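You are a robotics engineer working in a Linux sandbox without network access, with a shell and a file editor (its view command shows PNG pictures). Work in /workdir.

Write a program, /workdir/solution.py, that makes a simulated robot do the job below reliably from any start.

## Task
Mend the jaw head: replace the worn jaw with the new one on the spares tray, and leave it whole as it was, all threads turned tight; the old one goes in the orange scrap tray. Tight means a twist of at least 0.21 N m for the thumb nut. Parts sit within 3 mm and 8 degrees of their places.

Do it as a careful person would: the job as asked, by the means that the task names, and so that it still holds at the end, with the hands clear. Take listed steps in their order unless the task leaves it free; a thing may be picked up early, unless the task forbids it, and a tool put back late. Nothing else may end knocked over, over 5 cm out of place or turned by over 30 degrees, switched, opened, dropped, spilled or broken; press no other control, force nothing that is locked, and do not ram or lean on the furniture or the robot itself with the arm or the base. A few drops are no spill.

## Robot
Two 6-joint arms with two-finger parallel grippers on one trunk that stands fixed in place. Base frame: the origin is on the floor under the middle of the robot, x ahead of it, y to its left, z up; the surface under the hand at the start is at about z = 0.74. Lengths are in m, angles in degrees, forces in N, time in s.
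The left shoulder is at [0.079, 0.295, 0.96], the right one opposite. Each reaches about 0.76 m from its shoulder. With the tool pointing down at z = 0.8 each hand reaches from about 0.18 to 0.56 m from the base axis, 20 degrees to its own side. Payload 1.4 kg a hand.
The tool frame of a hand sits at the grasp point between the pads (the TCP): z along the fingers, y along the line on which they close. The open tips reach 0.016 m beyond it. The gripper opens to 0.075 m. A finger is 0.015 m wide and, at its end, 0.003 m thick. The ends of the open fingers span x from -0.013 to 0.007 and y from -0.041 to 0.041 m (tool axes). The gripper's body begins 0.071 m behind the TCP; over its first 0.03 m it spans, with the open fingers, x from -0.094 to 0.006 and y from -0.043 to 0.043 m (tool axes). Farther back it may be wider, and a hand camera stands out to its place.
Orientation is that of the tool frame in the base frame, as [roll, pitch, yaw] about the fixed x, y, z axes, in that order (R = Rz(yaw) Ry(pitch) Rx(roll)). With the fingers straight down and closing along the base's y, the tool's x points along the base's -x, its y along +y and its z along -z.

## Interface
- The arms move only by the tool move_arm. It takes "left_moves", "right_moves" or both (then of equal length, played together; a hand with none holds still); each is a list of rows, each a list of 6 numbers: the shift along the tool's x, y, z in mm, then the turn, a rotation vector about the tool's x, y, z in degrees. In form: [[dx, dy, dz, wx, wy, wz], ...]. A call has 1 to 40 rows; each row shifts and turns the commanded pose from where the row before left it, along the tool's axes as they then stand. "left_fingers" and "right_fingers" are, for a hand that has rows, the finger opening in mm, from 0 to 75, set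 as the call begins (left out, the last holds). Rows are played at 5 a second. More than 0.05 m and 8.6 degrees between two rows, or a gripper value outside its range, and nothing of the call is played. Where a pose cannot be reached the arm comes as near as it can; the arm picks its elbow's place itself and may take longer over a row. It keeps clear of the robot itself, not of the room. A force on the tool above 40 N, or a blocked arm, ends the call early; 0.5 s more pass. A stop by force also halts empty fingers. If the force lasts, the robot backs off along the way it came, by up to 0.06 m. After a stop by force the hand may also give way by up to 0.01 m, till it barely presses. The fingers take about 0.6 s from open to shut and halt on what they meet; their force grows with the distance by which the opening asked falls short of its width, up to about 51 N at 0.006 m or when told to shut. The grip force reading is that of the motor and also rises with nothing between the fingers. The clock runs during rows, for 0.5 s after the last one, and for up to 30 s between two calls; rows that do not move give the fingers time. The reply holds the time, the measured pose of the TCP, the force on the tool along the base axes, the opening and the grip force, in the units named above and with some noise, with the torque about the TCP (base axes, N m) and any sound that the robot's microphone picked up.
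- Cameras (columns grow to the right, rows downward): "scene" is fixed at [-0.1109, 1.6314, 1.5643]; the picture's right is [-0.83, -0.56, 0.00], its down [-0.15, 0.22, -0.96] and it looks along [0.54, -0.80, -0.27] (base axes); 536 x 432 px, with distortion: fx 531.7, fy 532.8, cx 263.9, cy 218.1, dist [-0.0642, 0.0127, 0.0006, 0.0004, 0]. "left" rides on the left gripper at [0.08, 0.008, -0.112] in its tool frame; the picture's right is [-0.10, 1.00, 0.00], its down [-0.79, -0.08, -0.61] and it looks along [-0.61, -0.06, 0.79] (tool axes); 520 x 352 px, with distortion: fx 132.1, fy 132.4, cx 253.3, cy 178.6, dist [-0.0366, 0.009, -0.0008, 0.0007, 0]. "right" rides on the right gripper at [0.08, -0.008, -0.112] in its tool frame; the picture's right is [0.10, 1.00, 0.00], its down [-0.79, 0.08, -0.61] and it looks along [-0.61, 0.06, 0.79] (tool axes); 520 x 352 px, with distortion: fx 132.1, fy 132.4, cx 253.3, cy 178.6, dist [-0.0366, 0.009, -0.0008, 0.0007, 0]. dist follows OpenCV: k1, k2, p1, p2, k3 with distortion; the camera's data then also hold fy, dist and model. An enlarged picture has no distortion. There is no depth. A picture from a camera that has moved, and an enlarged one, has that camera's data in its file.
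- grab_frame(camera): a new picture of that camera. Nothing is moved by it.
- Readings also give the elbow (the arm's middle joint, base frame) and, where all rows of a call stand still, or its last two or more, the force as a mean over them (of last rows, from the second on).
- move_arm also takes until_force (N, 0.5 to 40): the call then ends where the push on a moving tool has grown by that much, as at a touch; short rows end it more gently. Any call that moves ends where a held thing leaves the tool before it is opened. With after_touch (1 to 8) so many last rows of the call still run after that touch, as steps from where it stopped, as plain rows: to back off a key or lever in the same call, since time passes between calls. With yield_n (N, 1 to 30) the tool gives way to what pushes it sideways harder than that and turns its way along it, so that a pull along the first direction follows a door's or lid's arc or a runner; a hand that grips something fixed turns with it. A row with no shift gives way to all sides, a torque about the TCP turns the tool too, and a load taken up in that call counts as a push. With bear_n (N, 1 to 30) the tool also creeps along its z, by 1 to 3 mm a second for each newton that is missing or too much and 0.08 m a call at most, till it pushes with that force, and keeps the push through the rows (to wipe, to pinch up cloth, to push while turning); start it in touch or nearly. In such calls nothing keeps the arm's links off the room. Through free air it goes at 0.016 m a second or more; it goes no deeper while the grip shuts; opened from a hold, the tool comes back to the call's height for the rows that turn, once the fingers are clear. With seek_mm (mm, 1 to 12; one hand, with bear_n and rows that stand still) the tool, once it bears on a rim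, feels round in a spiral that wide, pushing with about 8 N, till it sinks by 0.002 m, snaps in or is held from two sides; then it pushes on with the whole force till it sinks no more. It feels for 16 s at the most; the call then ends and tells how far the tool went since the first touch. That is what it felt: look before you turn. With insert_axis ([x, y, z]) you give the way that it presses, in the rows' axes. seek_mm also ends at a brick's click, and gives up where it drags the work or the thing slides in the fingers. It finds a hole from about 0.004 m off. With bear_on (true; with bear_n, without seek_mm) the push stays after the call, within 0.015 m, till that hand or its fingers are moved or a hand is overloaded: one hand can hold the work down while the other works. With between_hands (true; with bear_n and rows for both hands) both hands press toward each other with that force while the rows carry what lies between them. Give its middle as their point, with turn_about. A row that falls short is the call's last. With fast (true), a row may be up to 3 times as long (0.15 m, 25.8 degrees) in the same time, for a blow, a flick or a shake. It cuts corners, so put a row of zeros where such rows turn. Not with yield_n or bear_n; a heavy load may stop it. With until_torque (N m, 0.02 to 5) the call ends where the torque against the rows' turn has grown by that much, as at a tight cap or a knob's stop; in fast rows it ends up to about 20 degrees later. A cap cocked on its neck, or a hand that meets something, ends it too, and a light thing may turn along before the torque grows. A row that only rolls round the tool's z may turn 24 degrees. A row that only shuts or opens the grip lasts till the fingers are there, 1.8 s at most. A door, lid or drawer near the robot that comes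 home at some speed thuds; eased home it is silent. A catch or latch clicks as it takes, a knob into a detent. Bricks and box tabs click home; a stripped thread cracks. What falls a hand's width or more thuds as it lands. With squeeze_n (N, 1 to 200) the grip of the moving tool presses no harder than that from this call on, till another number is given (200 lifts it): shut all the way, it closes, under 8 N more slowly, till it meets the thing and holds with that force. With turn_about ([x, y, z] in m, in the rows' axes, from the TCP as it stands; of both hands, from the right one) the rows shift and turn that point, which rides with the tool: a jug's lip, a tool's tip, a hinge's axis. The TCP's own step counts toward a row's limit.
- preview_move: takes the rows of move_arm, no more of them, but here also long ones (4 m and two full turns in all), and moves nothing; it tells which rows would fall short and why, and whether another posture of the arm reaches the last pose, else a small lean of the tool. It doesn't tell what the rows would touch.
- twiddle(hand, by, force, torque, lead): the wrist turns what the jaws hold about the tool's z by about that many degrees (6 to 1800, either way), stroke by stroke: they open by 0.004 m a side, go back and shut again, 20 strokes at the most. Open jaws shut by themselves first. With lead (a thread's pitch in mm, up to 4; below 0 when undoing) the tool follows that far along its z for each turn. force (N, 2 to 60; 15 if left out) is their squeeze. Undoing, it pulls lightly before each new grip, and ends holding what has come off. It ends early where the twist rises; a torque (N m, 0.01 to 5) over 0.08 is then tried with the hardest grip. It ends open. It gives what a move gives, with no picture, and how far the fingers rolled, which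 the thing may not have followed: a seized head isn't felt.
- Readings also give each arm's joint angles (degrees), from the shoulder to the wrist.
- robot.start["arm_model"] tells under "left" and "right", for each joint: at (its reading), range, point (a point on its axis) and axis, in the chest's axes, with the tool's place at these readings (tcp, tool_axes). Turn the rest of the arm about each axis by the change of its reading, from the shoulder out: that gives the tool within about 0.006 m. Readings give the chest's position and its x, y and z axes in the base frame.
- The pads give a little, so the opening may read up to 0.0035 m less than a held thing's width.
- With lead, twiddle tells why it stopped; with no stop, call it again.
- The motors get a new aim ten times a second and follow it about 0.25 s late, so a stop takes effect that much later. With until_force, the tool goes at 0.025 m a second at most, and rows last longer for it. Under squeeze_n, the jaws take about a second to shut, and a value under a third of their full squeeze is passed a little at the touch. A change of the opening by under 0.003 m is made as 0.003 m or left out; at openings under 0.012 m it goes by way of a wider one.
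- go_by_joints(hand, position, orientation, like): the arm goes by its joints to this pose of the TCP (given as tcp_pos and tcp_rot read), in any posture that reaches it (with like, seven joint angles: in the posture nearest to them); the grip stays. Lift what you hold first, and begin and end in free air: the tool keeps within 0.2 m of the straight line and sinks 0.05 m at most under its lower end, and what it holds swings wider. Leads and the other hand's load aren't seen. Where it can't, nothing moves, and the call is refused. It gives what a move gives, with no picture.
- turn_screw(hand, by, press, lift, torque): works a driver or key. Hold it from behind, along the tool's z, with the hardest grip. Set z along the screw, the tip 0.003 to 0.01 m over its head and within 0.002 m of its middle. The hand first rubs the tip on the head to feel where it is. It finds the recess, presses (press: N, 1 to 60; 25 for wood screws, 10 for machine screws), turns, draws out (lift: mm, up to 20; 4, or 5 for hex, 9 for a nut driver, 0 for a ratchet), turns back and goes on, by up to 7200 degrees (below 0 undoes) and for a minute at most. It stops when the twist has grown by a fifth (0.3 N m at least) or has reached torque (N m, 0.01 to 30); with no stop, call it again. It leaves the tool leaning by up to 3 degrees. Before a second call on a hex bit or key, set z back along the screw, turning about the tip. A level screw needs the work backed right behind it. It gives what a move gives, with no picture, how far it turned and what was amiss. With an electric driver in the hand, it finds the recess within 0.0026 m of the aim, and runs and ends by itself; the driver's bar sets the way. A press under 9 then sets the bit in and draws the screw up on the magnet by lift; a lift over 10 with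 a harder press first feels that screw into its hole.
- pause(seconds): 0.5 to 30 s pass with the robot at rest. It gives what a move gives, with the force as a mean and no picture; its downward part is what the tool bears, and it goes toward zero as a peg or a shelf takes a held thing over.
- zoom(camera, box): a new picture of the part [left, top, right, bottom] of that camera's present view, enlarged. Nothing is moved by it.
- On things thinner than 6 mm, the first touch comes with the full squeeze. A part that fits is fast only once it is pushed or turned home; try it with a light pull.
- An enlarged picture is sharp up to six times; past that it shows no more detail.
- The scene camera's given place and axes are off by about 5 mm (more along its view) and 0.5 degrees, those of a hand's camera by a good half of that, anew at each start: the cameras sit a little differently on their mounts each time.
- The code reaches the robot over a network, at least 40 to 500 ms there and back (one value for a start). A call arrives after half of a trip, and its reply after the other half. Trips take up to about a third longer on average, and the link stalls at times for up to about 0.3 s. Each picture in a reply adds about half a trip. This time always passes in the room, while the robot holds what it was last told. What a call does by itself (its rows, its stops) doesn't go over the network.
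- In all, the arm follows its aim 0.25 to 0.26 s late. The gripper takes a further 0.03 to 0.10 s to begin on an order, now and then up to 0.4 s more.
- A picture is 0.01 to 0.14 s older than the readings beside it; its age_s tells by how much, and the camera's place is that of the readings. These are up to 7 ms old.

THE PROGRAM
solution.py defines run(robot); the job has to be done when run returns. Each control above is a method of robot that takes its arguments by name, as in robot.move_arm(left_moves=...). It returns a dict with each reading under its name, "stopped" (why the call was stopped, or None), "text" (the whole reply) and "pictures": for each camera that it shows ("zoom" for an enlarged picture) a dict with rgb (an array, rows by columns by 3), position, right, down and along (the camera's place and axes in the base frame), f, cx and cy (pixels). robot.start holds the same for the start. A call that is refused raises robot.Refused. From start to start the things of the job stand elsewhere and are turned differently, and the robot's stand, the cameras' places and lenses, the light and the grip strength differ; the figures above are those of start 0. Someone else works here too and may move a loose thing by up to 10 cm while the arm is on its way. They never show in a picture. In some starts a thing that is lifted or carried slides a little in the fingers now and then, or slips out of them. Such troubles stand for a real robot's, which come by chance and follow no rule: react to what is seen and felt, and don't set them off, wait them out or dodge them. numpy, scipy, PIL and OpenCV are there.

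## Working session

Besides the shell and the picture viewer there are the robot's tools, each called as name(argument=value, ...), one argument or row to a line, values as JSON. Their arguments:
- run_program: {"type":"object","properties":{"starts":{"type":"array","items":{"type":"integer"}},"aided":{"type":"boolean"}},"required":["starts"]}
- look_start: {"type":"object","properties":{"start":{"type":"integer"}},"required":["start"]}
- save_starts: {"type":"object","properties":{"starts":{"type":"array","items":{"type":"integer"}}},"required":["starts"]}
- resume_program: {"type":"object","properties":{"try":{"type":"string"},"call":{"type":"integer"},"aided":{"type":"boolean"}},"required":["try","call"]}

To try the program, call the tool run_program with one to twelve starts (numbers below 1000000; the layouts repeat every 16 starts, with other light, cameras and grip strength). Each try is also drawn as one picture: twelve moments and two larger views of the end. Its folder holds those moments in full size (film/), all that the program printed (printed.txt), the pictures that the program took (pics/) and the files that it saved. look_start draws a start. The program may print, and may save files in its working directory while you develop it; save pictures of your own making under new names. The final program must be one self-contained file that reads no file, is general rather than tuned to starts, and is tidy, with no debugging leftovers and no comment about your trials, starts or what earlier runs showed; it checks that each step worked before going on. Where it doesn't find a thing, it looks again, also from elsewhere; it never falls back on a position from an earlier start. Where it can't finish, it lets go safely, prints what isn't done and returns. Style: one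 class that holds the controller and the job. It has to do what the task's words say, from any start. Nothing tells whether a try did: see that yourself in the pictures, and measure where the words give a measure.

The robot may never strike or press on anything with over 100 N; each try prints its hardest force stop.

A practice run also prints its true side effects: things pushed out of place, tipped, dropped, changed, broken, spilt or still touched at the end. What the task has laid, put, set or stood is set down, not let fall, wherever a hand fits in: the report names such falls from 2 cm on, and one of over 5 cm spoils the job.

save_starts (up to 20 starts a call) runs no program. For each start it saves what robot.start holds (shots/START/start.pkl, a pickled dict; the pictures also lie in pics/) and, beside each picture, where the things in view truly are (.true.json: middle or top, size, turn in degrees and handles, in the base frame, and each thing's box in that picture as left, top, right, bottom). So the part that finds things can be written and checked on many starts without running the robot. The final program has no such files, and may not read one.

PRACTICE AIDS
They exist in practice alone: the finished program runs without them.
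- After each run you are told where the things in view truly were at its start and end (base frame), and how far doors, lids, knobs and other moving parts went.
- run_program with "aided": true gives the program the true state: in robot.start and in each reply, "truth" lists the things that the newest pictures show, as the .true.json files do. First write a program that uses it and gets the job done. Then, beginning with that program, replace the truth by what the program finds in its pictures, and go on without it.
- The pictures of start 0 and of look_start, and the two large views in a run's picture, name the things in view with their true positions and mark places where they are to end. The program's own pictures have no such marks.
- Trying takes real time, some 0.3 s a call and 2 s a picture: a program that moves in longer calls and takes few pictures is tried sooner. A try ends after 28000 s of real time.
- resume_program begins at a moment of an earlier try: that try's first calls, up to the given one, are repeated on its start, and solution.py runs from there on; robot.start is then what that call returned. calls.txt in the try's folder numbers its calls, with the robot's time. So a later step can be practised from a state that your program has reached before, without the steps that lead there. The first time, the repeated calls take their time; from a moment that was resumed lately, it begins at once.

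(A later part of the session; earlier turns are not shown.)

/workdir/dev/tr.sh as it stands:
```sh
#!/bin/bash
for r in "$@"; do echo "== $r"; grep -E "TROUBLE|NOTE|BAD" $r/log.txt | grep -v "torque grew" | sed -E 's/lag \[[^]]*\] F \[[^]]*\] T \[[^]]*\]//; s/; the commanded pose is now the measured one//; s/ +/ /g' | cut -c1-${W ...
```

run_program(
  starts=[12,14,1,16,17,18,19,20,21,22,23,24],
  aided=true,
)

```text
start 12: the program ran to its end; ended at 1972 s after 739 calls; force stops 0; side effects: none; picture: runs/019_start12/film.png
truly, at the start (base frame, m): jaw middle [0.504, 0.151, 0.781], turned 135.0 degrees; jaw middle [0.413, -0.185, 0.765], turned 10.0 degrees; cam ring middle [0.508, 0.13, 0.812], turned -90.0 degrees; funnel bridge middle [0.525, 0.13, 0.82], turned -90.0 degrees; thumb nut middle [0.525, 0.2, 0.82], turned -90.0 degrees; thumb nut middle [0.525, 0.06, 0.82], turned -90.0 degrees; orange scrap tray top [0.64, -0.17, 0.744], turned -90.0 degrees; spares tray middle [0.417, -0.184, 0.748], turned -80.0 degrees
truly, at the end (base frame, m): jaw middle [0.546, 0.108, 0.781], turned -45.0 degrees; jaw middle [0.504, 0.151, 0.781], turned 135.0 degrees; jaw middle [0.504, 0.109, 0.781], turned -136.0 degrees; cam ring middle [0.508, 0.129, 0.812], turned -90.0 degrees; funnel bridge middle [0.526, 0.129, 0.82], turned -90.0 degrees; thumb nut middle [0.525, 0.2, 0.82], turned 10.0 degrees; thumb nut middle [0.525, 0.06, 0.82], turned 13.0 degrees; worn jaw middle [0.64, -0.172, 0.765], turned -168.0 degrees; orange scrap tray top [0.64, -0.17, 0.744], turned -90.0 degrees; spares tray middle [0.417, -0.184, 0.748], turned -80.0 degrees
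The jaw head is mended.

start 14: the program ran to its end; ended at 2111 s after 794 calls; force stops 0; side effects: none; picture: runs/019_start14/film.png
truly, at the start (base frame, m): jaw middle [0.504, 0.151, 0.781], turned 135.0 degrees; jaw middle [0.463, -0.069, 0.765], turned -5.0 degrees; cam ring middle [0.508, 0.13, 0.812], turned -90.0 degrees; funnel bridge middle [0.525, 0.13, 0.82], turned -90.0 degrees; thumb nut middle [0.525, 0.2, 0.82], turned -90.0 degrees; thumb nut middle [0.525, 0.06, 0.82], turned -90.0 degrees; worn jaw middle [0.504, 0.109, 0.781], turned -135.0 degrees; orange scrap tray top [0.64, -0.17, 0.744], turned -90.0 degrees; spares tray middle [0.466, -0.069, 0.748], turned -95.0 degrees; leaflet middle [0.749, 0.199, 0.873], turned -85.0 degrees
truly, at the end (base frame, m): jaw middle [0.546, 0.108, 0.781], turned -45.0 degrees; jaw middle [0.504, 0.151, 0.781], turned 135.0 degrees; jaw middle [0.504, 0.109, 0.781], turned -135.0 degrees; cam ring middle [0.509, 0.13, 0.812], turned -90.0 degrees; funnel bridge middle [0.526, 0.129, 0.82], turned -90.0 degrees; thumb nut middle [0.525, 0.2, 0.82], turned -54.0 degrees; thumb nut middle [0.525, 0.06, 0.82], turned -14.0 degrees; worn jaw middle [0.641, -0.173, 0.765], turned -167.0 degrees; orange scrap tray top [0.64, -0.17, 0.744], turned -90.0 degrees; spares tray middle [0.466, -0.069, 0.748], turned -95.0 degrees
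The jaw head is mended.

start 1: the program ran to its end; ended at 1863 s after 741 calls; force stops 0; side effects: none; picture: runs/019_start1/film.png
truly, at the start (base frame, m): jaw middle [0.504, 0.151, 0.781], turned 135.0 degrees; jaw middle [0.41, -0.182, 0.765], turned 36.0 degrees; cam ring middle [0.508, 0.13, 0.812], turned -90.0 degrees; funnel bridge middle [0.525, 0.13, 0.82], turned -90.0 degrees; thumb nut middle [0.525, 0.2, 0.82], turned -90.0 degrees; thumb nut middle [0.525, 0.06, 0.82], turned -90.0 degrees; worn jaw middle [0.504, 0.109, 0.781], turned -135.0 degrees; orange scrap tray top [0.64, -0.17, 0.744], turned -90.0 degrees; spares tray middle [0.413, -0.18, 0.748], turned -54.0 degrees
truly, at the end (base frame, m): jaw middle [0.547, 0.108, 0.781], turned -45.0 degrees; jaw middle [0.504, 0.151, 0.781], turned 135.0 degrees; jaw middle [0.504, 0.109, 0.781], turned -136.0 degrees; cam ring middle [0.509, 0.129, 0.812], turned -90.0 degrees; funnel bridge middle [0.526, 0.129, 0.82], turned -90.0 degrees; thumb nut middle [0.525, 0.2, 0.82], turned 12.0 degrees; thumb nut middle [0.525, 0.06, 0.82], turned 9.0 degrees; worn jaw middle [0.639, -0.17, 0.765], turned -167.0 degrees; orange scrap tray top [0.64, -0.17, 0.744], turned -90.0 degrees; spares tray middle [0.413, -0.18, 0.748], turned -54.0 degrees
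The jaw head is mended.

start 16: the program ran to its end; ended at 1742 s after 680 calls; force stops 0; side effects: none; picture: runs/019_start16/film.png
truly, at the start (base frame, m): jaw middle [0.504, 0.201, 0.781], turned 135.0 degrees; jaw middle [0.466, -0.165, 0.765], turned -14.0 degrees; cam ring middle [0.508, 0.18, 0.812], turned -90.0 degrees; funnel bridge middle [0.525, 0.18, 0.82], turned -90.0 degrees; thumb nut middle [0.525, 0.25, 0.82], turned -90.0 degrees; thumb nut middle [0.525, 0.11, 0.82], turned -90.0 degrees; orange scrap tray top [0.64, -0.12, 0.744], turned -90.0 degrees; spares tray middle [0.47, -0.166, 0.748], turned -104.0 degrees
truly, at the end (base frame, m): jaw middle [0.546, 0.158, 0.781], turned -45.0 degrees; jaw middle [0.504, 0.201, 0.781], turned 135.0 degrees; jaw middle [0.504, 0.159, 0.781], turned -136.0 degrees; cam ring middle [0.508, 0.179, 0.812], turned -90.0 degrees; funnel bridge middle [0.526, 0.179, 0.82], turned -90.0 degrees; thumb nut middle [0.525, 0.25, 0.82], turned 5.0 degrees; thumb nut middle [0.525, 0.11, 0.82], turned -93.0 degrees; worn jaw middle [0.634, -0.12, 0.765], turned -138.0 degrees; orange scrap tray top [0.64, -0.12, 0.744], turned -90.0 degrees; spares tray middle [0.47, -0.166, 0.748], turned -104.0 degrees
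The jaw head is mended.

start 17: the program ran to its end; ended at 1939 s after 759 calls; force stops 0; side effects: none; picture: runs/019_start17/film.png
truly, at the start (base frame, m): jaw middle [0.504, 0.151, 0.781], turned 135.0 degrees; jaw middle [0.41, -0.182, 0.765], turned 36.0 degrees; cam ring middle [0.508, 0.13, 0.812], turned -90.0 degrees; funnel bridge middle [0.525, 0.13, 0.82], turned -90.0 degrees; thumb nut middle [0.525, 0.2, 0.82], turned -90.0 degrees; thumb nut middle [0.525, 0.06, 0.82], turned -90.0 degrees; worn jaw middle [0.504, 0.109, 0.781], turned -135.0 degrees; orange scrap tray top [0.64, -0.17, 0.744], turned -90.0 degrees; spares tray middle [0.413, -0.18, 0.748], turned -54.0 degrees
truly, at the end (base frame, m): jaw middle [0.547, 0.109, 0.781], turned -45.0 degrees; jaw middle [0.546, 0.151, 0.781], turned 45.0 degrees; jaw middle [0.504, 0.151, 0.781], turned 135.0 degrees; jaw middle [0.504, 0.109, 0.781], turned -136.0 degrees; cam ring middle [0.508, 0.13, 0.812], turned -90.0 degrees; funnel bridge middle [0.526, 0.13, 0.82], turned -90.0 degrees; thumb nut middle [0.525, 0.2, 0.82], turned 12.0 degrees; thumb nut middle [0.525, 0.06, 0.82], turned 14.0 degrees; worn jaw middle [0.639, -0.166, 0.765], turned -167.0 degrees; orange scrap tray top [0.64, -0.17, 0.744], turned -90.0 degrees; spares tray middle [0.413, -0.18, 0.748], turned -54.0 degrees
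The jaw head is mended.

start 18: the program ran to its end; ended at 2001 s after 761 calls; force stops 0; side effects: none; picture: runs/019_start18/film.png
truly, at the start (base frame, m): jaw middle [0.504, 0.151, 0.781], turned 135.0 degrees; jaw middle [0.489, -0.11, 0.765], turned -17.0 degrees; cam ring middle [0.508, 0.13, 0.812], turned -90.0 degrees; funnel bridge middle [0.525, 0.13, 0.82], turned -90.0 degrees; thumb nut middle [0.525, 0.2, 0.82], turned -90.0 degrees; thumb nut middle [0.525, 0.06, 0.82], turned -90.0 degrees; worn jaw middle [0.504, 0.109, 0.781], turned -135.0 degrees; orange scrap tray top [0.64, -0.17, 0.744], turned -90.0 degrees; spares tray middle [0.493, -0.111, 0.748], turned -107.0 degrees
truly, at the end (base frame, m): jaw middle [0.546, 0.109, 0.781], turned -45.0 degrees; jaw middle [0.546, 0.151, 0.781], turned 45.0 degrees; jaw middle [0.504, 0.151, 0.781], turned 135.0 degrees; jaw middle [0.504, 0.108, 0.781], turned -136.0 degrees; cam ring middle [0.508, 0.13, 0.812], turned -90.0 degrees; funnel bridge middle [0.526, 0.13, 0.82], turned -90.0 degrees; thumb nut middle [0.525, 0.2, 0.82], turned -7.0 degrees; thumb nut middle [0.525, 0.06, 0.82], turned 63.0 degrees; worn jaw middle [0.638, -0.171, 0.765], turned -168.0 degrees; orange scrap tray top [0.64, -0.17, 0.744], turned -90.0 degrees; spares tray middle [0.493, -0.111, 0.748], turned -107.0 degrees
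The jaw head is mended.

start 19: the program ran to its end; ended at 1806 s after 768 calls; force stops 0; side effects: none; picture: runs/019_start19/film.png
truly, at the start (base frame, m): jaw middle [0.534, -0.179, 0.781], turned 90.0 degrees; jaw middle [0.285, -0.349, 0.765], turned -10.0 degrees; cam ring middle [0.522, -0.196, 0.812], turned -135.0 degrees; funnel bridge middle [0.534, -0.209, 0.82], turned -135.0 degrees; thumb nut middle [0.583, -0.159, 0.82], turned -135.0 degrees; thumb nut middle [0.484, -0.258, 0.82], turned -135.0 degrees; worn jaw middle [0.504, -0.209, 0.781], turned -180.0 degrees; orange scrap tray top [0.403, -0.502, 0.744], turned -135.0 degrees; spares tray middle [0.289, -0.35, 0.748], turned -100.0 degrees; scrap tray middle [0.403, -0.502, 0.755], turned -135.0 degrees; leaflet middle [0.711, -0.357, 0.873], turned -127.0 degrees
truly, at the end (base frame, m): jaw middle [0.534, -0.239, 0.781], turned -90.0 degrees; jaw middle [0.534, -0.179, 0.781], turned 90.0 degrees; jaw middle [0.504, -0.208, 0.781], turned 179.0 degrees; cam ring middle [0.522, -0.196, 0.812], turned -136.0 degrees; funnel bridge middle [0.535, -0.208, 0.82], turned -135.0 degrees; thumb nut middle [0.583, -0.159, 0.82], turned -116.0 degrees; thumb nut middle [0.484, -0.258, 0.82], turned -5.0 degrees; worn jaw middle [0.404, -0.503, 0.765], turned 148.0 degrees; orange scrap tray top [0.403, -0.502, 0.744], turned -135.0 degrees; spares tray middle [0.289, -0.35, 0.748], turned -100.0 degrees; scrap tray middle [0.403, -0.502, 0.755], turned -135.0 degrees; leaflet middle [0.711, -0.357, 0.873], turned -127.0 degrees
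The jaw head is mended.

start 20: the program ran to its end; ended at 1716 s after 720 calls; force stops 0; side effects: none; picture: runs/019_start20/film.png
truly, at the start (base frame, m): jaw middle [0.504, 0.251, 0.781], turned 135.0 degrees; jaw middle [0.477, -0.076, 0.765], turned -21.0 degrees; cam ring middle [0.508, 0.23, 0.812], turned -90.0 degrees; funnel bridge middle [0.525, 0.23, 0.82], turned -90.0 degrees; thumb nut middle [0.525, 0.3, 0.82], turned -90.0 degrees; thumb nut middle [0.525, 0.16, 0.82], turned -90.0 degrees; worn jaw middle [0.504, 0.209, 0.781], turned -135.0 degrees; orange scrap tray top [0.64, -0.07, 0.744], turned -90.0 degrees; spares tray middle [0.481, -0.077, 0.748], turned -111.0 degrees; scrap tray middle [0.64, -0.07, 0.755], turned -90.0 degrees
truly, at the end (base frame, m): jaw middle [0.546, 0.209, 0.781], turned -45.0 degrees; jaw middle [0.504, 0.251, 0.781], turned 135.0 degrees; jaw middle [0.505, 0.209, 0.781], turned -136.0 degrees; cam ring middle [0.509, 0.23, 0.812], turned -90.0 degrees; funnel bridge middle [0.526, 0.23, 0.82], turned -90.0 degrees; thumb nut middle [0.525, 0.3, 0.827], turned -75.0 degrees; thumb nut middle [0.525, 0.16, 0.82], turned 29.0 degrees; worn jaw middle [0.316, 0.005, 0.761], turned -140.0 degrees; orange scrap tray top [0.64, -0.07, 0.744], turned -90.0 degrees; leaflet middle [0.776, 0.268, 0.873], turned -81.0 degrees; spares tray middle [0.481, -0.077, 0.748], turned -111.0 degrees; scrap tray middle [0.64, -0.07, 0.755], turned -90.0 degrees
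Stopped: there is no way to carry the thumb nut 2. Not done: screw thumb nut 2 on; check that thumb nut 1 is still tight; put the worn jaw in the scrap tray; draw the hands clear.

start 21: the program ran to its end; ended at 1860 s after 802 calls; force stops 0; side effects: none; picture: runs/019_start21/film.png
truly, at the start (base frame, m): jaw middle [0.546, 0.151, 0.781], turned 45.0 degrees; jaw middle [0.504, 0.151, 0.781], turned 135.0 degrees; jaw middle [0.483, -0.087, 0.765], turned 15.0 degrees; cam ring middle [0.508, 0.13, 0.812], turned -90.0 degrees; funnel bridge middle [0.525, 0.13, 0.82], turned -90.0 degrees; thumb nut middle [0.525, 0.2, 0.82], turned -90.0 degrees; thumb nut middle [0.525, 0.06, 0.82], turned -90.0 degrees; worn jaw middle [0.504, 0.109, 0.781], turned -135.0 degrees; orange scrap tray top [0.64, -0.17, 0.744], turned -90.0 degrees; spares tray middle [0.487, -0.086, 0.748], turned -75.0 degrees
truly, at the end (base frame, m): jaw middle [0.546, 0.109, 0.781], turned -45.0 degrees; jaw middle [0.504, 0.151, 0.781], turned 135.0 degrees; jaw middle [0.504, 0.108, 0.781], turned -135.0 degrees; cam ring middle [0.508, 0.13, 0.812], turned -90.0 degrees; funnel bridge middle [0.526, 0.13, 0.82], turned -90.0 degrees; thumb nut middle [0.525, 0.2, 0.82], turned -41.0 degrees; thumb nut middle [0.525, 0.06, 0.82], turned 1.0 degrees; worn jaw middle [0.636, -0.166, 0.765], turned -166.0 degrees; orange scrap tray top [0.64, -0.17, 0.744], turned -90.0 degrees; spares tray middle [0.487, -0.086, 0.748], turned -75.0 degrees
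The jaw head is mended.

start 22: the program ran to its end; ended at 1075 s after 383 calls; force stops 0; side effects: jawhead jaw is still touched; picture: runs/019_start22/film.png
truly, at the start (base frame, m): jaw middle [0.504, 0.151, 0.781], turned 135.0 degrees; jaw middle [0.394, -0.192, 0.765], turned 19.0 degrees; cam ring middle [0.508, 0.13, 0.812], turned -90.0 degrees; funnel bridge middle [0.525, 0.13, 0.82], turned -90.0 degrees; thumb nut middle [0.525, 0.2, 0.82], turned -90.0 degrees; thumb nut middle [0.525, 0.06, 0.82], turned -90.0 degrees; worn jaw middle [0.504, 0.109, 0.781], turned -135.0 degrees; orange scrap tray top [0.64, -0.17, 0.744], turned -90.0 degrees; spares tray middle [0.397, -0.191, 0.748], turned -71.0 degrees
truly, at the end (base frame, m): jaw middle [0.546, 0.109, 0.781], turned -45.0 degrees; jaw middle [0.546, 0.151, 0.781], turned 45.0 degrees; jaw middle [0.504, 0.151, 0.781], turned 135.0 degrees; jaw middle [0.289, 0.002, 0.848], turned 69.0 degrees; cam ring middle [0.458, 0.385, 0.756], turned 90.0 degrees; funnel bridge middle [0.362, 0.218, 0.755], turned -90.0 degrees; thumb nut middle [0.526, 0.308, 0.747], turned -49.0 degrees; thumb nut middle [0.482, -0.05, 0.747], turned -150.0 degrees; worn jaw middle [0.645, -0.173, 0.765], turned -168.0 degrees; orange scrap tray top [0.64, -0.17, 0.744], turned -90.0 degrees; spares tray middle [0.397, -0.191, 0.748], turned -71.0 degrees; scrap tray middle [0.64, -0.17, 0.755], turned -90.0 degrees
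Stopped: the right arm was stopped on its way. Not done: put the new jaw in; check that all jaws sit in their pockets; put the cam ring back; put the funnel bridge back; screw thumb nut 1 on; screw thumb nut 2 on; check that thumb nut 1 is still tight; put the worn jaw in the scrap tray; draw the hands clear.

start 23: the program ran to its end; ended at 1745 s after 704 calls; force stops 0; side effects: none; picture: runs/019_start23/film.png
truly, at the start (base frame, m): jaw middle [0.504, 0.201, 0.781], turned 135.0 degrees; jaw middle [0.462, -0.107, 0.765], turned 16.0 degrees; cam ring middle [0.508, 0.18, 0.812], turned -90.0 degrees; funnel bridge middle [0.525, 0.18, 0.82], turned -90.0 degrees; thumb nut middle [0.525, 0.25, 0.82], turned -90.0 degrees; thumb nut middle [0.525, 0.11, 0.82], turned -90.0 degrees; worn jaw middle [0.504, 0.159, 0.781], turned -135.0 degrees; orange scrap tray top [0.64, -0.12, 0.744], turned -90.0 degrees; spares tray middle [0.465, -0.106, 0.748], turned -74.0 degrees; scrap tray middle [0.64, -0.12, 0.755], turned -90.0 degrees
truly, at the end (base frame, m): jaw middle [0.546, 0.159, 0.781], turned -45.0 degrees; jaw middle [0.547, 0.201, 0.781], turned 45.0 degrees; jaw middle [0.504, 0.201, 0.781], turned 135.0 degrees; jaw middle [0.504, 0.159, 0.781], turned -136.0 degrees; cam ring middle [0.509, 0.179, 0.812], turned -90.0 degrees; funnel bridge middle [0.526, 0.18, 0.82], turned -90.0 degrees; thumb nut middle [0.525, 0.25, 0.82], turned 9.0 degrees; thumb nut middle [0.525, 0.11, 0.82], turned 80.0 degrees; worn jaw middle [0.638, -0.123, 0.765], turned -163.0 degrees; orange scrap tray top [0.64, -0.12, 0.744], turned -90.0 degrees; spares tray middle [0.465, -0.106, 0.748], turned -74.0 degrees
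The jaw head is mended.

start 24: the program ran to its end; ended at 1831 s after 783 calls; force stops 0; side effects: none; picture: runs/019_start24/film.png
truly, at the start (base frame, m): jaw middle [0.504, 0.151, 0.781], turned 135.0 degrees; jaw middle [0.493, -0.149, 0.765], turned -10.0 degrees; cam ring middle [0.508, 0.13, 0.812], turned -90.0 degrees; funnel bridge middle [0.525, 0.13, 0.82], turned -90.0 degrees; thumb nut middle [0.525, 0.2, 0.82], turned -90.0 degrees; thumb nut middle [0.525, 0.06, 0.82], turned -90.0 degrees; worn jaw middle [0.504, 0.109, 0.781], turned -135.0 degrees; spares tray middle [0.497, -0.149, 0.748], turned -100.0 degrees
truly, at the end (base frame, m): jaw middle [0.546, 0.109, 0.781], turned -45.0 degrees; jaw middle [0.504, 0.151, 0.781], turned 135.0 degrees; jaw middle [0.504, 0.109, 0.781], turned -136.0 degrees; cam ring middle [0.509, 0.129, 0.812], turned -90.0 degrees; funnel bridge middle [0.526, 0.13, 0.82], turned -90.0 degrees; thumb nut middle [0.525, 0.2, 0.82], turned -53.0 degrees; thumb nut middle [0.525, 0.06, 0.82], turned -8.0 degrees; worn jaw middle [0.63, -0.17, 0.765], turned -168.0 degrees; orange scrap tray top [0.64, -0.17, 0.744], turned -90.0 degrees; spares tray middle [0.497, -0.149, 0.748], turned -100.0 degrees
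The jaw head is mended.
```

```bash
cd /workdir; bash dev/tr.sh runs/019_* 2>&1 | cut -c1-200 | head -90
```

```text
== runs/019_start1
== runs/019_start12
== runs/019_start14
2028.7 TROUBLE the thumb nut 1 is not seen on its stud
== runs/019_start16
== runs/019_start17
 776.1 NOTE tool [-59.8 42.84 140.45] gap 0.0 37.3 stopped in row 8 (left hand): the held thing left the tool
 776.1 TROUBLE the cam ring slipped out of the fingers
== runs/019_start18
 687.5 NOTE tool [ 0.62 178.16 35.25] gap 13.9 51.7 stopped in row 6 (left hand): the held thing left the tool
 687.5 TROUBLE the thumb nut 2 slipped out of the fingers
 926.4 NOTE tool [-161.8 -100.52 142. ] gap 0.0 39.7 heard: thud stopped in row 14 (left hand): the held thing left the tool
 926.4 TROUBLE the new jaw slipped out of the fingers
== runs/019_start19
== runs/019_start20
 549.6 NOTE tool [ 0.9 67.62 119.61] gap 0.0 36.8 stopped in row 27 (left hand): the held thing left the tool
 549.6 TROUBLE the thumb nut 2 slipped out of the fingers
 733.8 TROUBLE the thumb nut 2 was not found
1252.0 NOTE tool [ -3.75 -179.87 105.53] gap 0.0 39.1 stopped in row 5 (left hand): the held thing left the tool
1252.0 TROUBLE the thumb nut 1 slipped out of the fingers
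1675.4 TROUBLE there is no way to carry the thumb nut 2
1680.7 TROUBLE there is no way to carry the thumb nut 2
1685.7 TROUBLE there is no way to carry the thumb nut 2
1690.7 TROUBLE there is no way to carry the thumb nut 2
1695.7 TROUBLE there is no way to carry the thumb nut 2
1700.8 TROUBLE there is no way to carry the thumb nut 2
1705.8 TROUBLE there is no way to carry the thumb nut 2
1710.8 TROUBLE there is no way to carry the thumb nut 2
== runs/019_start21
== runs/019_start22
 925.8 NOTE tool [-235.65 -132.47 105.99] gap 0.0 46.3 stopped in row 4 (left hand): the held thing left the tool
 925.8 TROUBLE the new jaw slipped out of the fingers
 980.2 NOTE tool [-245.05 -132.66 123.87] gap 33.7 60.3 right hand out of reach, approached as far as the arm can: row 26 (row 26: the arm would meet the robot's body; sh
 980.2 TROUBLE the right arm was stopped on its way
 986.8 NOTE tool [-240.74 -129.63 113.42] gap 33.7 60.2 right hand out of reach, approached as far as the arm can: row 3 (row 3: the arm would meet the robot's body; shor
 986.8 TROUBLE the right arm was stopped on its way
 993.6 NOTE tool [-239.57 -129.51 107.3 ] gap 33.7 59.9 right hand out of reach, approached as far as the arm can: row 3 (row 3: the arm would meet the robot's body; shor
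 993.6 TROUBLE the right arm was stopped on its way
1000.5 NOTE tool [-240.1 -131.5 109.37] gap 33.7 60.0 right hand out of reach, approached as far as the arm can: row 3 (row 3: the arm would meet the robot's body; short 
1000.5 TROUBLE the right arm was stopped on its way
1007.5 NOTE tool [-240.67 -130.1 110.66] gap 33.7 60.5 right hand out of reach, approached as far as the arm can: row 3 (row 3: the arm would meet the robot's body; short
1007.5 TROUBLE the right arm was stopped on its way
1014.3 NOTE tool [-240.24 -128.18 112.06] gap 33.7 60.1 right hand out of reach, approached as far as the arm can: row 3 (row 3: the arm would meet the robot's body; shor
1014.3 TROUBLE the right arm was stopped on its way
1021.1 NOTE tool [-241.04 -128.69 112.74] gap 33.7 60.1 right hand out of reach, approached as far as the arm can: row 3 (row 3: the arm would meet the robot's body; shor
1021.1 TROUBLE the right arm was stopped on its way
1027.9 NOTE tool [-242.24 -128.37 115.21] gap 33.7 59.7 right hand out of reach, approached as far as the arm can: row 3 (row 3: the arm would meet the robot's body; shor
1027.9 TROUBLE the right arm was stopped on its way
1034.7 NOTE tool [-240.94 -128.59 114.82] gap 33.7 60.2 right hand out of reach, approached as far as the arm can: row 3 (row 3: the arm would meet the robot's body; shor
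1034.7 TROUBLE the right arm was stopped on its way
1041.4 NOTE tool [-241.54 -128.48 114.53] gap 33.7 59.9 right hand out of reach, approached as far as the arm can: row 3 (row 3: the arm would meet the robot's body; shor
1041.4 TROUBLE the right arm was stopped on its way
1048.2 NOTE tool [-240.21 -127.27 112.57] gap 33.7 59.7 right hand out of reach, approached as far as the arm can: row 3 (row 3: the arm would meet the robot's body; shor
1048.2 TROUBLE the right arm was stopped on its way
1055.0 NOTE tool [-241.04 -128.79 114.82] gap 33.7 59.8 right hand out of reach, approached as far as the arm can: row 3 (row 3: the arm would meet the robot's body; shor
1055.0 TROUBLE the right arm was stopped on its way
1061.8 NOTE tool [-241.83 -128.58 115.71] gap 33.7 60.4 right hand out of reach, approached as far as the arm can: row 3 (row 3: the arm would meet the robot's body; shor
1061.8 TROUBLE the right arm was stopped on its way
1068.6 NOTE tool [-241.02 -127.37 112.16] gap 33.7 59.5 right hand out of reach, approached as far as the arm can: row 3 (row 3: the arm would meet the robot's body; shor
1068.6 TROUBLE the right arm was stopped on its way
1075.3 NOTE tool [-240.81 -127.38 115.13] gap 33.7 60.7 right hand out of reach, approached as far as the arm can: row 3 (row 3: the arm would meet the robot's body; shor
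1075.3 TROUBLE the right arm was stopped on its way
== runs/019_start23
 951.2 TROUBLE the cam ring is not where it was
== runs/019_start24
```

```bash
cd /workdir && cat dev/seg.sh; awk '$1>=545 && $1<=830' runs/019_start20/log.txt | grep -v "   pic" | sed -E 's/ +/ /g' | cut -c1-170 | head -120
```

```text
#!/bin/bash
# seg.sh run t0 t1
awk -v a=$2 -v b=$3 '$1>=a && $1<=b' $1/log.txt | sed -E 's/ +/ /g; s/\[ /[/g' | awk '/ pic d/{printf " <%s>",substr($3,1,4); next} {printf "\n%s",substr($0,1,'${W:-175}')}'; echo
 549.6 NOTE tool [ 0.9 67.62 119.61] lag [ 0.42 -0.26 0.64 0.01 -0.02 0.05] F [0.9, -0.8, 0.6] T [-0.03, 0.02, 0.01] gap 0.0 36.8 stopped in row 27 (left hand): the held 
 549.6 TROUBLE the thumb nut 2 slipped out of the fingers
 563.8 patch spares tray [ -40.79 -310.77 0. 0. 0. 69.44] [132.47 115.26] True
 563.8 patch scrap tray [ 115.5 -303. 0. 0. 0. 90. ] [145.5 118.5] True
 563.8 rough 0.86 72 [ 6.75 -0.64 80.25 -0.9 0.28 0. ]
 563.8 rough 0.79 110 [ 57.74 61.25 37.45 -179.81 -0. 0.23]
 563.8 rough 0.67 90 [ 49.87 2.56 33.39 77.33 62.19 -78.91]
 563.8 rough 0.68 73 [ 77.26 -58.79 14.61 -90.98 52.76 90.29]
 563.8 found thumb nut 2 0.86 28 [ 17.53 -9.1 89.34 -124.27 67.89 108.23] [(0.48, 52), (0.45, 84), (0.62, 24)]
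 563.8 found thumb nut 2 0.9 31 [ 57.85 68.99 31.22 104.5 58.54 -69.25] [(0.69, 16), (0.7, 53), (0.81, 26)]
 563.8 found thumb nut 2 0.0 0 [ 62.3 -10.98 10.55 0. 0. 0. ] [(0.0, 0), (0.0, 0), (0.0, 0)]
 573.6 rough 0.86 72 [ 81.83 111.82 16.8 -126.43 0.37 127.79]
 573.6 rough 0.72 109 [ 27.35 3.37 66.68 -179.5 -0. -0.5 ]
 573.6 rough 0.64 89 [ 43.74 32.42 12.62 -76.76 63.55 77.36]
 573.6 rough 0.6 87 [ 41.66 21.98 36.27 -77.84 64.16 76.96]
 573.6 found thumb nut 2 0.81 37 [ 88.47 115.19 9. 126.34 1.96 -126.43] [(0.63, 35), (0.7, 53), (0.81, 37)]
 573.6 found thumb nut 2 0.0 0 [32.85 4.23 44.64 0. 0. 0. ] [(0.0, 0), (0.0, 0), (0.0, 0)]
 573.6 found thumb nut 2 0.0 0 [ 54.04 44.2 -10.27 0. 0. 0. ] [(0.0, 0), (0.0, 0), (0.0, 0)]
 583.4 patch spares tray [ -41.65 -311.1 0. 0. 0. 68.96] [133.96 115.22] True
 583.4 rough 0.88 73 [ -33.11 30.38 14.37 -103.34 37.34 104.97]
 583.4 rough 0.74 104 [-77.57 27.45 69.18 -15.26 89.83 15.05]
 583.4 rough 0.71 110 [-44.99 13.13 16.74 31.71 86.59 -31.34]
 583.4 found thumb nut 2 0.67 48 [-31.5 29.44 21.52 -90.19 52.85 90.24] [(0.72, 18), (0.91, 11), (0.67, 48)]
 583.4 found thumb nut 2 0.69 55 [-46.3 28.31 42.97 0.1 -0.03 0.01] [(0.69, 55), (0.48, 104), (0.59, 94)]
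 583.4 found thumb nut 2 0.72 29 [ -19.58 14.21 17.5 117.93 18. -117.93] [(0.59, 29), (0.44, 90), (0.72, 29)]
 593.2 patch spares tray [ -39.43 -316.11 0. 0. 0. 68.96] [137.41 118.67] True
 593.2 patch scrap tray [ 117. -307.5 0. 0. 0. 90. ] [148.5 115.5] True
 593.2 rough 0.78 72 [ 61.82 9.55 34.45 -125.88 0.43 128.27]
 593.2 rough 0.6 81 [ 42.74 -15.83 34.17 -76.43 64.64 76.15]
 593.2 found thumb nut 2 0.0 0 [68.09 13.3 11.61 0. 0. 0. ] [(0.0, 0), (0.0, 0), (0.0, 0)]
 593.2 found thumb nut 2 0.0 0 [54.7 -5.53 11.19 0. 0. 0. ] [(0.0, 0), (0.0, 0), (0.0, 0)]
 611.3 patch scrap tray [ 117. -306. 0. 0. 0. 90.] [139.5 109.5] True
 611.3 rough 0.76 104 [-65.4 -37.01 68.94 -45.6 80.75 46.07]
 611.3 rough 0.78 81 [ -53.33 -25.06 32.12 -103.73 38.3 103.76]
 611.3 rough 0.72 104 [-42.45 -32.05 9.78 46.36 80.41 -46.85]
 611.3 rough 0.67 39 [ -55.74 -138.56 74.4 -46.81 80.73 46.93]
 611.3 found thumb nut 2 0.62 63 [-52.63 -30.92 45.76 0.01 0.04 0. ] [(0.62, 63), (0.55, 56), (0.51, 72)]
 611.3 found thumb nut 2 0.81 53 [-44.06 -2.75 32.89 41. 107.55 -99.05] [(0.7, 37), (0.57, 72), (0.67, 98)]
 611.3 found thumb nut 2 0.71 28 [-28.12 -47.61 11.13 -45.66 81.32 45.69] [(0.0, 0), (0.62, 8), (0.71, 28)]
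 629.1 patch spares tray [ -42.08 -309.72 0. 0. 0. 69.44] [130.71 114.21] True
 629.1 rough 0.86 110 [ 77.37 3.38 12.7 -179.65 0. 0.68]
 629.1 rough 0.84 55 [ 20.53 -18.2 70.74 46.23 80.83 -46.45]
 629.1 rough 0.69 81 [ 24.52 0.88 66.95 104.08 38.25 -103.69]
 629.1 rough 0.67 67 [ 23.09 -42.99 24.2 -0.38 -0.49 -0. ]
 629.1 rough 0.59 90 [ 62.38 -44.29 35.63 -32.13 85.89 32.07]
 629.1 found thumb nut 2 0.85 26 [ 68.29 10.65 21.02 -179.98 0. -0.03] [(0.0, 0), (0.85, 26), (0.0, 0)]
 629.1 found thumb nut 2 0.0 0 [ 38.17 -42. 47.84 0. 0. 0. ] [(0.0, 0), (0.0, 0), (0.0, 0)]
 629.1 found thumb nut 2 1.0 2 [ 9.96 -1.4 75.03 47.04 80.8 -47.04] [(0.0, 0), (0.0, 0), (1.0, 2)]
 638.2 patch spares tray [ -40.6 -310.76 0. 0. 0. 68.2 ] [135.2 115.7] True
 638.2 patch scrap tray [ 115.5 -301.5 0. 0. 0. 90. ] [142.5 118.5] True
 638.2 rough 0.85 110 [ 42.17 -15.41 33.73 15.9 89.62 -15.72]
 638.2 rough 0.81 110 [ 74.96 61.49 14.46 -179.21 0. 0.69]
 638.2 found thumb nut 2 0.0 0 [ 63.27 -23.31 10.65 0. 0. 0. ] [(0.0, 0), (0.0, 0), (0.0, 0)]
 638.2 found thumb nut 2 1.0 20 [ 67.59 57.65 7.12 -46.73 80.97 46.7 ] [(0.0, 0), (0.71, 35), (1.0, 20)]
 647.1 patch spares tray [ -40.38 -310.2 0. 0. 0. 68.96] [130.95 115.66] True
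 647.1 patch scrap tray [ 114. -303. 0. 0. 0. 90.] [145.5 115.5] True
 647.1 rough 0.88 94 [-44.1 24.71 9.57 46.93 80.5 -47.18]
 647.1 rough 0.76 104 [-45.35 30.26 11.61 -46.5 80.16 47.14]
 647.1 rough 0.78 76 [-41.81 18.59 35.59 -31.25 86.41 31.04]
 647.1 found thumb nut 2 0.68 25 [ -41.27 6.83 17.71 -117.6 18.52 117.64] [(0.0, 0), (0.0, 0), (0.68, 25)]
 647.1 found thumb nut 2 0.91 11 [ -34.76 26.38 20.17 -179.96 0. 0.01] [(0.53, 43), (0.91, 11), (0.5, 46)]
 647.1 found thumb nut 2 0.67 52 [-29.93 29.94 34.08 179.9 -0. -0.01] [(0.77, 26), (0.67, 52), (0.89, 18)]
 656.5 patch spares tray [ -37.97 -314.42 0. 0. 0. 70.02] [138.62 118.89] True
 656.5 patch scrap tray [ 118.5 -306. 0. 0. 0. 90. ] [145.5 112.5] True
 656.5 rough 0.8 88 [ 51. 10.25 33.95 -89.15 51.68 91.6 ]
 656.5 rough 0.68 110 [ 18.45 18.15 73.05 -45.71 80.38 46.43]
 656.5 rough 0.61 72 [-11.39 0.31 88.75 75.48 63.95 -76.66]
 656.5 found thumb nut 2 0.0 0 [62.55 28.43 11.15 0. 0. 0. ] [(0.0, 0), (0.0, 0), (0.0, 0)]
 656.5 found thumb nut 2 1.0 3 [ 8.43 17.37 73.3 0.28 90.01 -0.28] [(0.0, 0), (0.0, 0), (1.0, 3)]
 656.5 found thumb nut 2 0.69 45 [ 2.36 -0.7 95.72 142.89 -2.03 -46.68] [(0.44, 73), (0.46, 84), (0.5, 58)]
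 676.0 patch spares tray [ -40.16 -315.94 0. 0. 0. 70.02] [136.32 117.35] True
 676.0 rough 0.68 81 [-76.45 -10.79 90.09 92.24 53.63 -89.21]
 676.0 rough 0.63 54 [ -25.53 -153.1 17.48 104.39 37.88 -104. ]
 676.0 rough 0.58 74 [ -33.57 -49.13 15.33 -105.1 37.42 104.24]
 676.0 found thumb nut 2 0.72 83 [-71.51 -21.49 74.81 -14.35 73.13 57.8 ] [(0.38, 72), (0.29, 105), (0.59, 93)]
 676.0 found thumb nut 2 0.85 26 [ 5.07 -185.36 -0.1 -15.74 -19.35 0.58] [(0.48, 27), (0.48, 44), (0.0, 0)]
 676.0 found thumb nut 2 1.0 13 [-26.64 -48.03 8.89 -35.23 84.95 35.21] [(0.37, 35), (0.54, 26), (1.0, 13)]
 694.1 patch spares tray [ -40.91 -312.6 0. 0. 0. 69.44] [134.58 117.02] True
 694.1 patch scrap tray [ 114. -303. 0. 0. 0. 90.] [145.5 115.5] True
 701.8 patch spares tray [ -36. -315. 0. 0. 0. 70.82] [140.22 121.98] True
 701.8 rough 0.68 90 [ -20.76 -310.31 17.05 88.02 53.3 -89.85]
 701.8 found thumb nut 2 0.96 23 [ -21.91 -309.76 16.73 65.9 81.91 -107.16] [(0.41, 34), (0.43, 35), (0.72, 39)]
 722.5 patch spares tray [ -40.26 -318.52 0. 0. 0. 70.35] [140.54 120.97] True
 722.5 patch scrap tray [ 118.5 -307.5 0. 0. 0. 90. ] [148.5 118.5] True
 722.5 rough 0.76 87 [ -52.39 -332.08 17.3 -16.41 88.92 16.4 ]
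 722.5 found thumb nut 2 1.0 15 [ -30.92 -340.92 -6.02 -0.02 -0.02 0. ] [(1.0, 15), (1.0, 15), (1.0, 15)]
 733.8 TROUBLE the thumb nut 2 was not found
 746.4 patch spares tray [ -41.33 -311.07 0. 0. 0. 68.2 ] [132.97 116.82] True
 746.4 patch scrap tray [ 115.5 -303. 0. 0. 0. 90. ] [145.5 118.5] True
 746.4 rough 0.88 72 [ 6.89 -1.17 80.27 -0.92 -0.7 -0. ]
 746.4 rough 0.84 90 [ 77.55 56.46 16.68 -62.34 73.57 62.23]
 746.4 rough 0.71 89 [ 61.7 -2.08 38.79 76.1 63. -77.78]
 746.4 rough 0.59 82 [ 44.19 -51.88 10.61 -46.44 80.66 46.73]
 746.4 found thumb nut 2 0.85 27 [ 17.35 -9.65 89.42 -124.1 68.14 107.86] [(0.54, 50), (0.46, 84), (0.67, 24)]
 746.4 found thumb nut 2 0.88 50 [ 86.06 77.82 10.36 107.28 26.34 -42.61] [(0.77, 30), (0.72, 75), (0.76, 33)]
 746.4 found thumb nut 2 0.0 0 [ 75.69 -16.22 15.96 0. 0. 0. ] [(0.0, 0), (0.0, 0), (0.0, 0)]
 756.3 rough 0.87 110 [ 67.12 109.67 10.93 -0.07 90.36 0.07]
 756.3 rough 0.75 110 [42.14 5. 35.05 -1.08 89.59 1.08]
 756.3 rough 0.63 87 [ 58.49 25.57 16.2 -76.8 64.33 76.56]
 756.3 rough 0.65 71 [-17.83 -1.94 79.31 0.54 -0.63 -0. ]
 756.3 found thumb nut 2 0.77 52 [ 71.88 116.62 9.24 2.02 90.07 -2.02] [(0.64, 25), (0.75, 44), (0.77, 52)]
 756.3 found thumb nut 2 0.0 0 [63.7 7. 12.16 0. 0. 0. ] [(0.0, 0), (0.0, 0), (0.0, 0)]
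 756.3 found thumb nut 2 0.0 0 [69.98 36.94 -6.77 0. 0. 0. ] [(0.0, 0), (0.0, 0), (0.0, 0)]
 766.3 patch spares tray [ -41.25 -311.6 0. 0. 0. 71.03] [134.49 115.6 ] True
 766.3 rough 0.76 106 [-45.63 18.08 12.89 46.1 80.53 -46.58]
 766.3 rough 0.75 103 [-71.6 29.05 66.21 -14.75 86.95 15.33]
 766.3 rough 0.6 82 [ -37.06 44.36 15.54 103.21 37.65 -104.68]
 766.3 found thumb nut 2 1.0 9 [ -33.15 23.48 20.38 -179.99 0. -0.01] [(0.52, 52), (1.0, 9), (0.6, 25)]
 766.3 found thumb nut 2 0.66 85 [-54.04 36.37 47.84 30.76 32.12 0.4 ] [(0.57, 61), (0.57, 68), (0.56, 93)]
 766.3 found thumb nut 2 0.81 36 [-33.2 39.32 12.7 34.79 33.16 -0.48] [(0.29, 17), (0.43, 30), (0.69, 105)]
 775.9 patch spares tray [ -38.42 -315.36 0. 0. 0. 69.15] [137.94 119.25] True
 775.9 patch scrap tray [ 118.5 -306. 0. 0. 0. 90. ] [145.5 118.5] True
 775.9 rough 0.75 72 [ 35.73 8.21 67.05 117.28 18.4 -117.98]
 775.9 rough 0.72 80 [ 38.16 -16.02 33.74 -75.29 64.27 76.28]
 775.9 found thumb nut 2 0.0 0 [42.84 9.7 44.15 0. 0. 0. ] [(0.0, 0), (0.0, 0), (0.0, 0)]
 775.9 found thumb nut 2 0.0 0 [49.93 -5.81 10.87 0. 0. 0. ] [(0.0, 0), (0.0, 0), (0.0, 0)]
 794.4 patch scrap tray [ 114. -306. 0. 0. 0. 90.] [139.5 109.5] True
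 794.4 rough 0.83 108 [-69.75 -19.65 70.25 31.13 85.5 -31.41]
 794.4 rough 0.71 110 [-47. -34.86 32.7 15.43 88.25 -15.64]
 794.4 rough 0.71 86 [-44.7 -26.68 33.24 -90.66 51.71 91.48]
```

```bash
cd /workdir && awk '$1>=920 && $1<=990' runs/019_start22/log.txt | sed -E 's/ +/ /g' | cut -c1-330 | head -50
```

```text
 924.2 lifted tool [-238.55 -130.68 48.65] lag [ 0.47 -0.09 -2.72 0.05 -0.22 -0.06] F [1.6, -0.5, -1.7] T [-0.02, -0.05, 0.0] gap 19.6 59.7
 925.8 NOTE tool [-235.65 -132.47 105.99] lag [ 3.28 -5.06 5.38 -1.19 -0.83 -0.07] F [-0.4, 0.4, -1.6] T [0.01, 0.0, 0.0] gap 0.0 46.3 stopped in row 4 (left hand): the held thing left the tool; the commanded pose is now the measured one
 925.8 TROUBLE the new jaw slipped out of the fingers
 938.9 patch scrap tray [ 109.5 -300. 0. 0. 0. 90. ] [139.5 112.5] True
 938.9 pic d072_scan
 938.9 rough 0.96 89 [-225.58 -187.65 5.49 87.91 -20.68 -22.08]
 938.9 pic d073_search_new_jaw
 938.9 found new jaw 1.0 87 [-226.13 -186.77 7.2 88.98 -19.65 -19.84] [(0.52, 115), (1.0, 87), (0.82, 112), (0.46, 95), (0.58, 76)]
 938.9 pic d074_found_new_jaw
 938.9 plan new jaw right 90.0 -45.0 [-241.77 -134.36 1.05 5.23 3.67 69.93] False
 957.6 measure new jaw 0.86 112 [-4.15 -2.36 -3.32 -0.96 -0.54 0.06] at [-228.47 -181.98 4.89 87.97 -19.91 -20.33]
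 957.6 pic d075_new_jaw
 963.6 measure new jaw 1.0 70 [ 0.94 1.09 -0.3 0.16 -0.04 0.02] at [-227.49 -182.11 5.98 88.12 -19.99 -20.33]
 963.6 pic d076_new_jaw
 968.7 measure new jaw 0.96 73 [ 0.39 0.02 0.01 -0. -0.56 0.06] at [-227.14 -182.29 6. 88.03 -20.48 -20.72]
 968.7 pic d077_new_jaw
 968.7 round tool [-239.21 -208.49 12.63] lag [ 0.06 0.29 -0.75 -0.08 -0.03 -0.12] F [0.1, -0.2, 0.1] T [-0.02, 0.02, -0.01] gap 51.4 0.0
 974.2 lifted tool [-241.77 -209.69 28.49] lag [-2.29 -0.92 -1.87 -0.21 0.29 -0. ] F [0.0, 0.2, -2.5] T [0.01, 0.0, 0.0] gap 33.7 60.0
 980.2 NOTE tool [-245.05 -132.66 123.87] lag [ 4.33 -0.68 8.54 0.06 -1.54 -0.16] F [-0.1, -0.6, -1.3] T [0.0, 0.06, 0.0] gap 33.7 60.3 right hand out of reach, approached as far as the arm can: row 26 (row 26: the arm would meet the robot's body; short by 0.012 m and 0.0 degrees)
 980.2 TROUBLE the right arm was stopped on its way
 986.8 NOTE tool [-240.74 -129.63 113.42] lag [ 2.29 -0.17 5.7 0.64 -0.29 -0.36] F [0.3, -0.1, 0.4] T [0.0, 0.13, -0.03] gap 33.7 60.2 right hand out of reach, approached as far as the arm can: row 3 (row 3: the arm would meet the robot's body; short by 0.008 m and 0.0 degrees)
 986.8 TROUBLE the right arm was stopped on its way
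```

```bash
cd /workdir && bash dev/seg.sh runs/019_start20 520 575 | cut -c1-220 | head -40; ls runs/019_start20 | grep jpg | sed -n 38,60p; cat dev/sheet.py dev/tools.py
```

```text
 526.4 turned tool [-1.37 65.72 101.69] lag [-1.3 -3.53 -14.62 -0.53 0.96 -0.18] F [2.3, -0.7, -4.8] T [-0.09, -0.02, -0.07] gap 29.3 51.0
 527.7 pulled tool [-1.98 66.91 102.22] lag [-1.91 -2.34 -31.1 -0.6 1.36 0.29] F [-1.0, -0.5, -13.1] T [-0.16, -0.38, -0.04] gap 29.3 51.5
 540.5 head left 0.96 467 [-0.15 0.15 0.01 0.08 0.07 0.01] <d032>
 540.5 measure thumb nut 2 0.92 71 [0.1 0.04 -0.13 0. 0. 0. ] at [0.05 69.9 80.25 0. 0. -84.79] <d033>
 549.6 NOTE tool [0.9 67.62 119.61] lag [0.42 -0.26 0.64 0.01 -0.02 0.05] F [0.9, -0.8, 0.6] T [-0.03, 0.02, 0.01] gap 0.0 36.8 stopped in row 27 (left hand): the held thing l
 549.6 TROUBLE the thumb nut 2 slipped out of the fingers
 563.8 patch spares tray [-40.79 -310.77 0. 0. 0. 69.44] [132.47 115.26] True
 563.8 patch scrap tray [115.5 -303. 0. 0. 0. 90. ] [145.5 118.5] True <d034>
 563.8 rough 0.86 72 [6.75 -0.64 80.25 -0.9 0.28 0. ]
 563.8 rough 0.79 110 [57.74 61.25 37.45 -179.81 -0. 0.23]
 563.8 rough 0.67 90 [49.87 2.56 33.39 77.33 62.19 -78.91]
 563.8 rough 0.68 73 [77.26 -58.79 14.61 -90.98 52.76 90.29] <d035>
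 563.8 found thumb nut 2 0.86 28 [17.53 -9.1 89.34 -124.27 67.89 108.23] [(0.48, 52), (0.45, 84), (0.62, 24)] <d036>
 563.8 found thumb nut 2 0.9 31 [57.85 68.99 31.22 104.5 58.54 -69.25] [(0.69, 16), (0.7, 53), (0.81, 26)] <d037>
 563.8 found thumb nut 2 0.0 0 [62.3 -10.98 10.55 0. 0. 0. ] [(0.0, 0), (0.0, 0), (0.0, 0)] <d038> <d039>
 573.6 rough 0.86 72 [81.83 111.82 16.8 -126.43 0.37 127.79]
 573.6 rough 0.72 109 [27.35 3.37 66.68 -179.5 -0. -0.5 ]
 573.6 rough 0.64 89 [43.74 32.42 12.62 -76.76 63.55 77.36]
 573.6 rough 0.6 87 [41.66 21.98 36.27 -77.84 64.16 76.96] <d040>
 573.6 found thumb nut 2 0.81 37 [88.47 115.19 9. 126.34 1.96 -126.43] [(0.63, 35), (0.7, 53), (0.81, 37)] <d041>
 573.6 found thumb nut 2 0.0 0 [32.85 4.23 44.64 0. 0. 0. ] [(0.0, 0), (0.0, 0), (0.0, 0)] <d042>
 573.6 found thumb nut 2 0.0 0 [54.04 44.2 -10.27 0. 0. 0. ] [(0.0, 0), (0.0, 0), (0.0, 0)] <d043>
d038_found_thumb_nut_2.jpg
d039_scan.jpg
d040_search_thumb_nut_2.jpg
d041_found_thumb_nut_2.jpg
d042_found_thumb_nut_2.jpg
d043_found_thumb_nut_2.jpg
d044_scan.jpg
d045_search_thumb_nut_2.jpg
d046_found_thumb_nut_2.jpg
d047_found_thumb_nut_2.jpg
d048_found_thumb_nut_2.jpg
d049_scan.jpg
d050_search_thumb_nut_2.jpg
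d051_found_thumb_nut_2.jpg
d052_found_thumb_nut_2.jpg
d053_scan.jpg
d054_search_thumb_nut_2.jpg
d055_scan.jpg
d056_search_thumb_nut_2.jpg
d057_found_thumb_nut_2.jpg
d058_found_thumb_nut_2.jpg
d059_found_thumb_nut_2.jpg
d060_scan.jpg
import sys
from PIL import Image
def sheet(names,out,c=3,scale=1.0):
    ims=[Image.open(n) if isinstance(n,str) else Image.fromarray(n) for n in names]
    w=int(max(i.size[0] for i in ims)*scale); h=int(max(i.size[1] for i in ims)*scale)
    r=(len(ims)+c-1)//c
    W=Image.new('RGB',(w*c,h*r))
    for j,i in enumerate(ims): W.paste(i.resize((int(i.size[0]*scale),int(i.size[1]*scale)),Image.LANCZOS),((j%c)*w,(j//c)*h))
    W.save(out)
if __name__=='__main__':
    sheet(sys.argv[4:],sys.argv[1],int(sys.argv[2]),float(sys.argv[3]))
import pickle, sys
sys.path.insert(0,'/workdir/dev')
from job import *
from PIL import Image, ImageDraw
np.set_printoptions(precision=2, suppress=True, linewidth=200)
def load(f):
    d=pickle.load(open(f,'rb')); d['pic']['rgb']=cv2.imdecode(d['pic']['rgb'],1); return d
def plan(d,z,half,cell=0.2,mid=(0,0),yaw=0,gamma=0.6,T=None):
    cam=inv(frame(yaw=yaw))@inv(d['T'] if T is None else T)
    img,seen,grid=plan_view(d['pic'],cam,d['pic']['rgb'],mid,half,cell,z)
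    img=(255*(img/255)**gamma*seen[...,None]).astype(np.uint8)   # rows = x, cols = y
    im=Image.fromarray(np.ascontiguousarray(img.transpose(1,0,2)[::-1])); dr=ImageDraw.Draw(im,'RGBA'); n=im.size[0]
    for v in range(-200,201,5):
        u=(v-mid[0]+half)/cell; w=n-1-(v-mid[1]+half)/cell; a=110 if v%10==0 else 40
        dr.line([(u,0),(u,n)],fill=(0,255,255,a)); dr.line([(0,w),(n,w)],fill=(0,255,255,a))
        if v%10==0: dr.text((u+2,2),str(v),fill=(255,255,0,255)); dr.text((2,w),str(v),fill=(255,255,0,255))
    return im
def overlay(pic,T,s,blockers=(),scale=2,gamma=0.7):
    img=cv2.resize((255*(pic['rgb']/255.)**gamma).astype(np.uint8),None,fx=scale,fy=scale,interpolation=cv2.INTER_CUBIC); E=seen_edges(pic,T,s,blockers)
    if len(E):
        uv,nn,P=project_edges(pic,T,E); pull,c=edge_pull(pic,uv,nn,1.0)
        for (u,v),ok in zip(uv,(c>.3)&(abs(pull)<1.2)): cv2.circle(img,(int((u+.5)*scale),int((v+.5)*scale)),1,(0,255,0) if ok else (255,0,255),-1)
    return Image.fromarray(img)
def sheet(ims,cols,out='/tmp/s.png'):
    w=max(i.size[0] for i in ims); h=max(i.size[1] for i in ims); S=Image.new('RGB',(w*cols,h*((len(ims)+cols-1)//cols)))
    for k,i in enumerate(ims): S.paste(i,((k%cols)*w,(k//cols)*h))
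    S.save(out)
```

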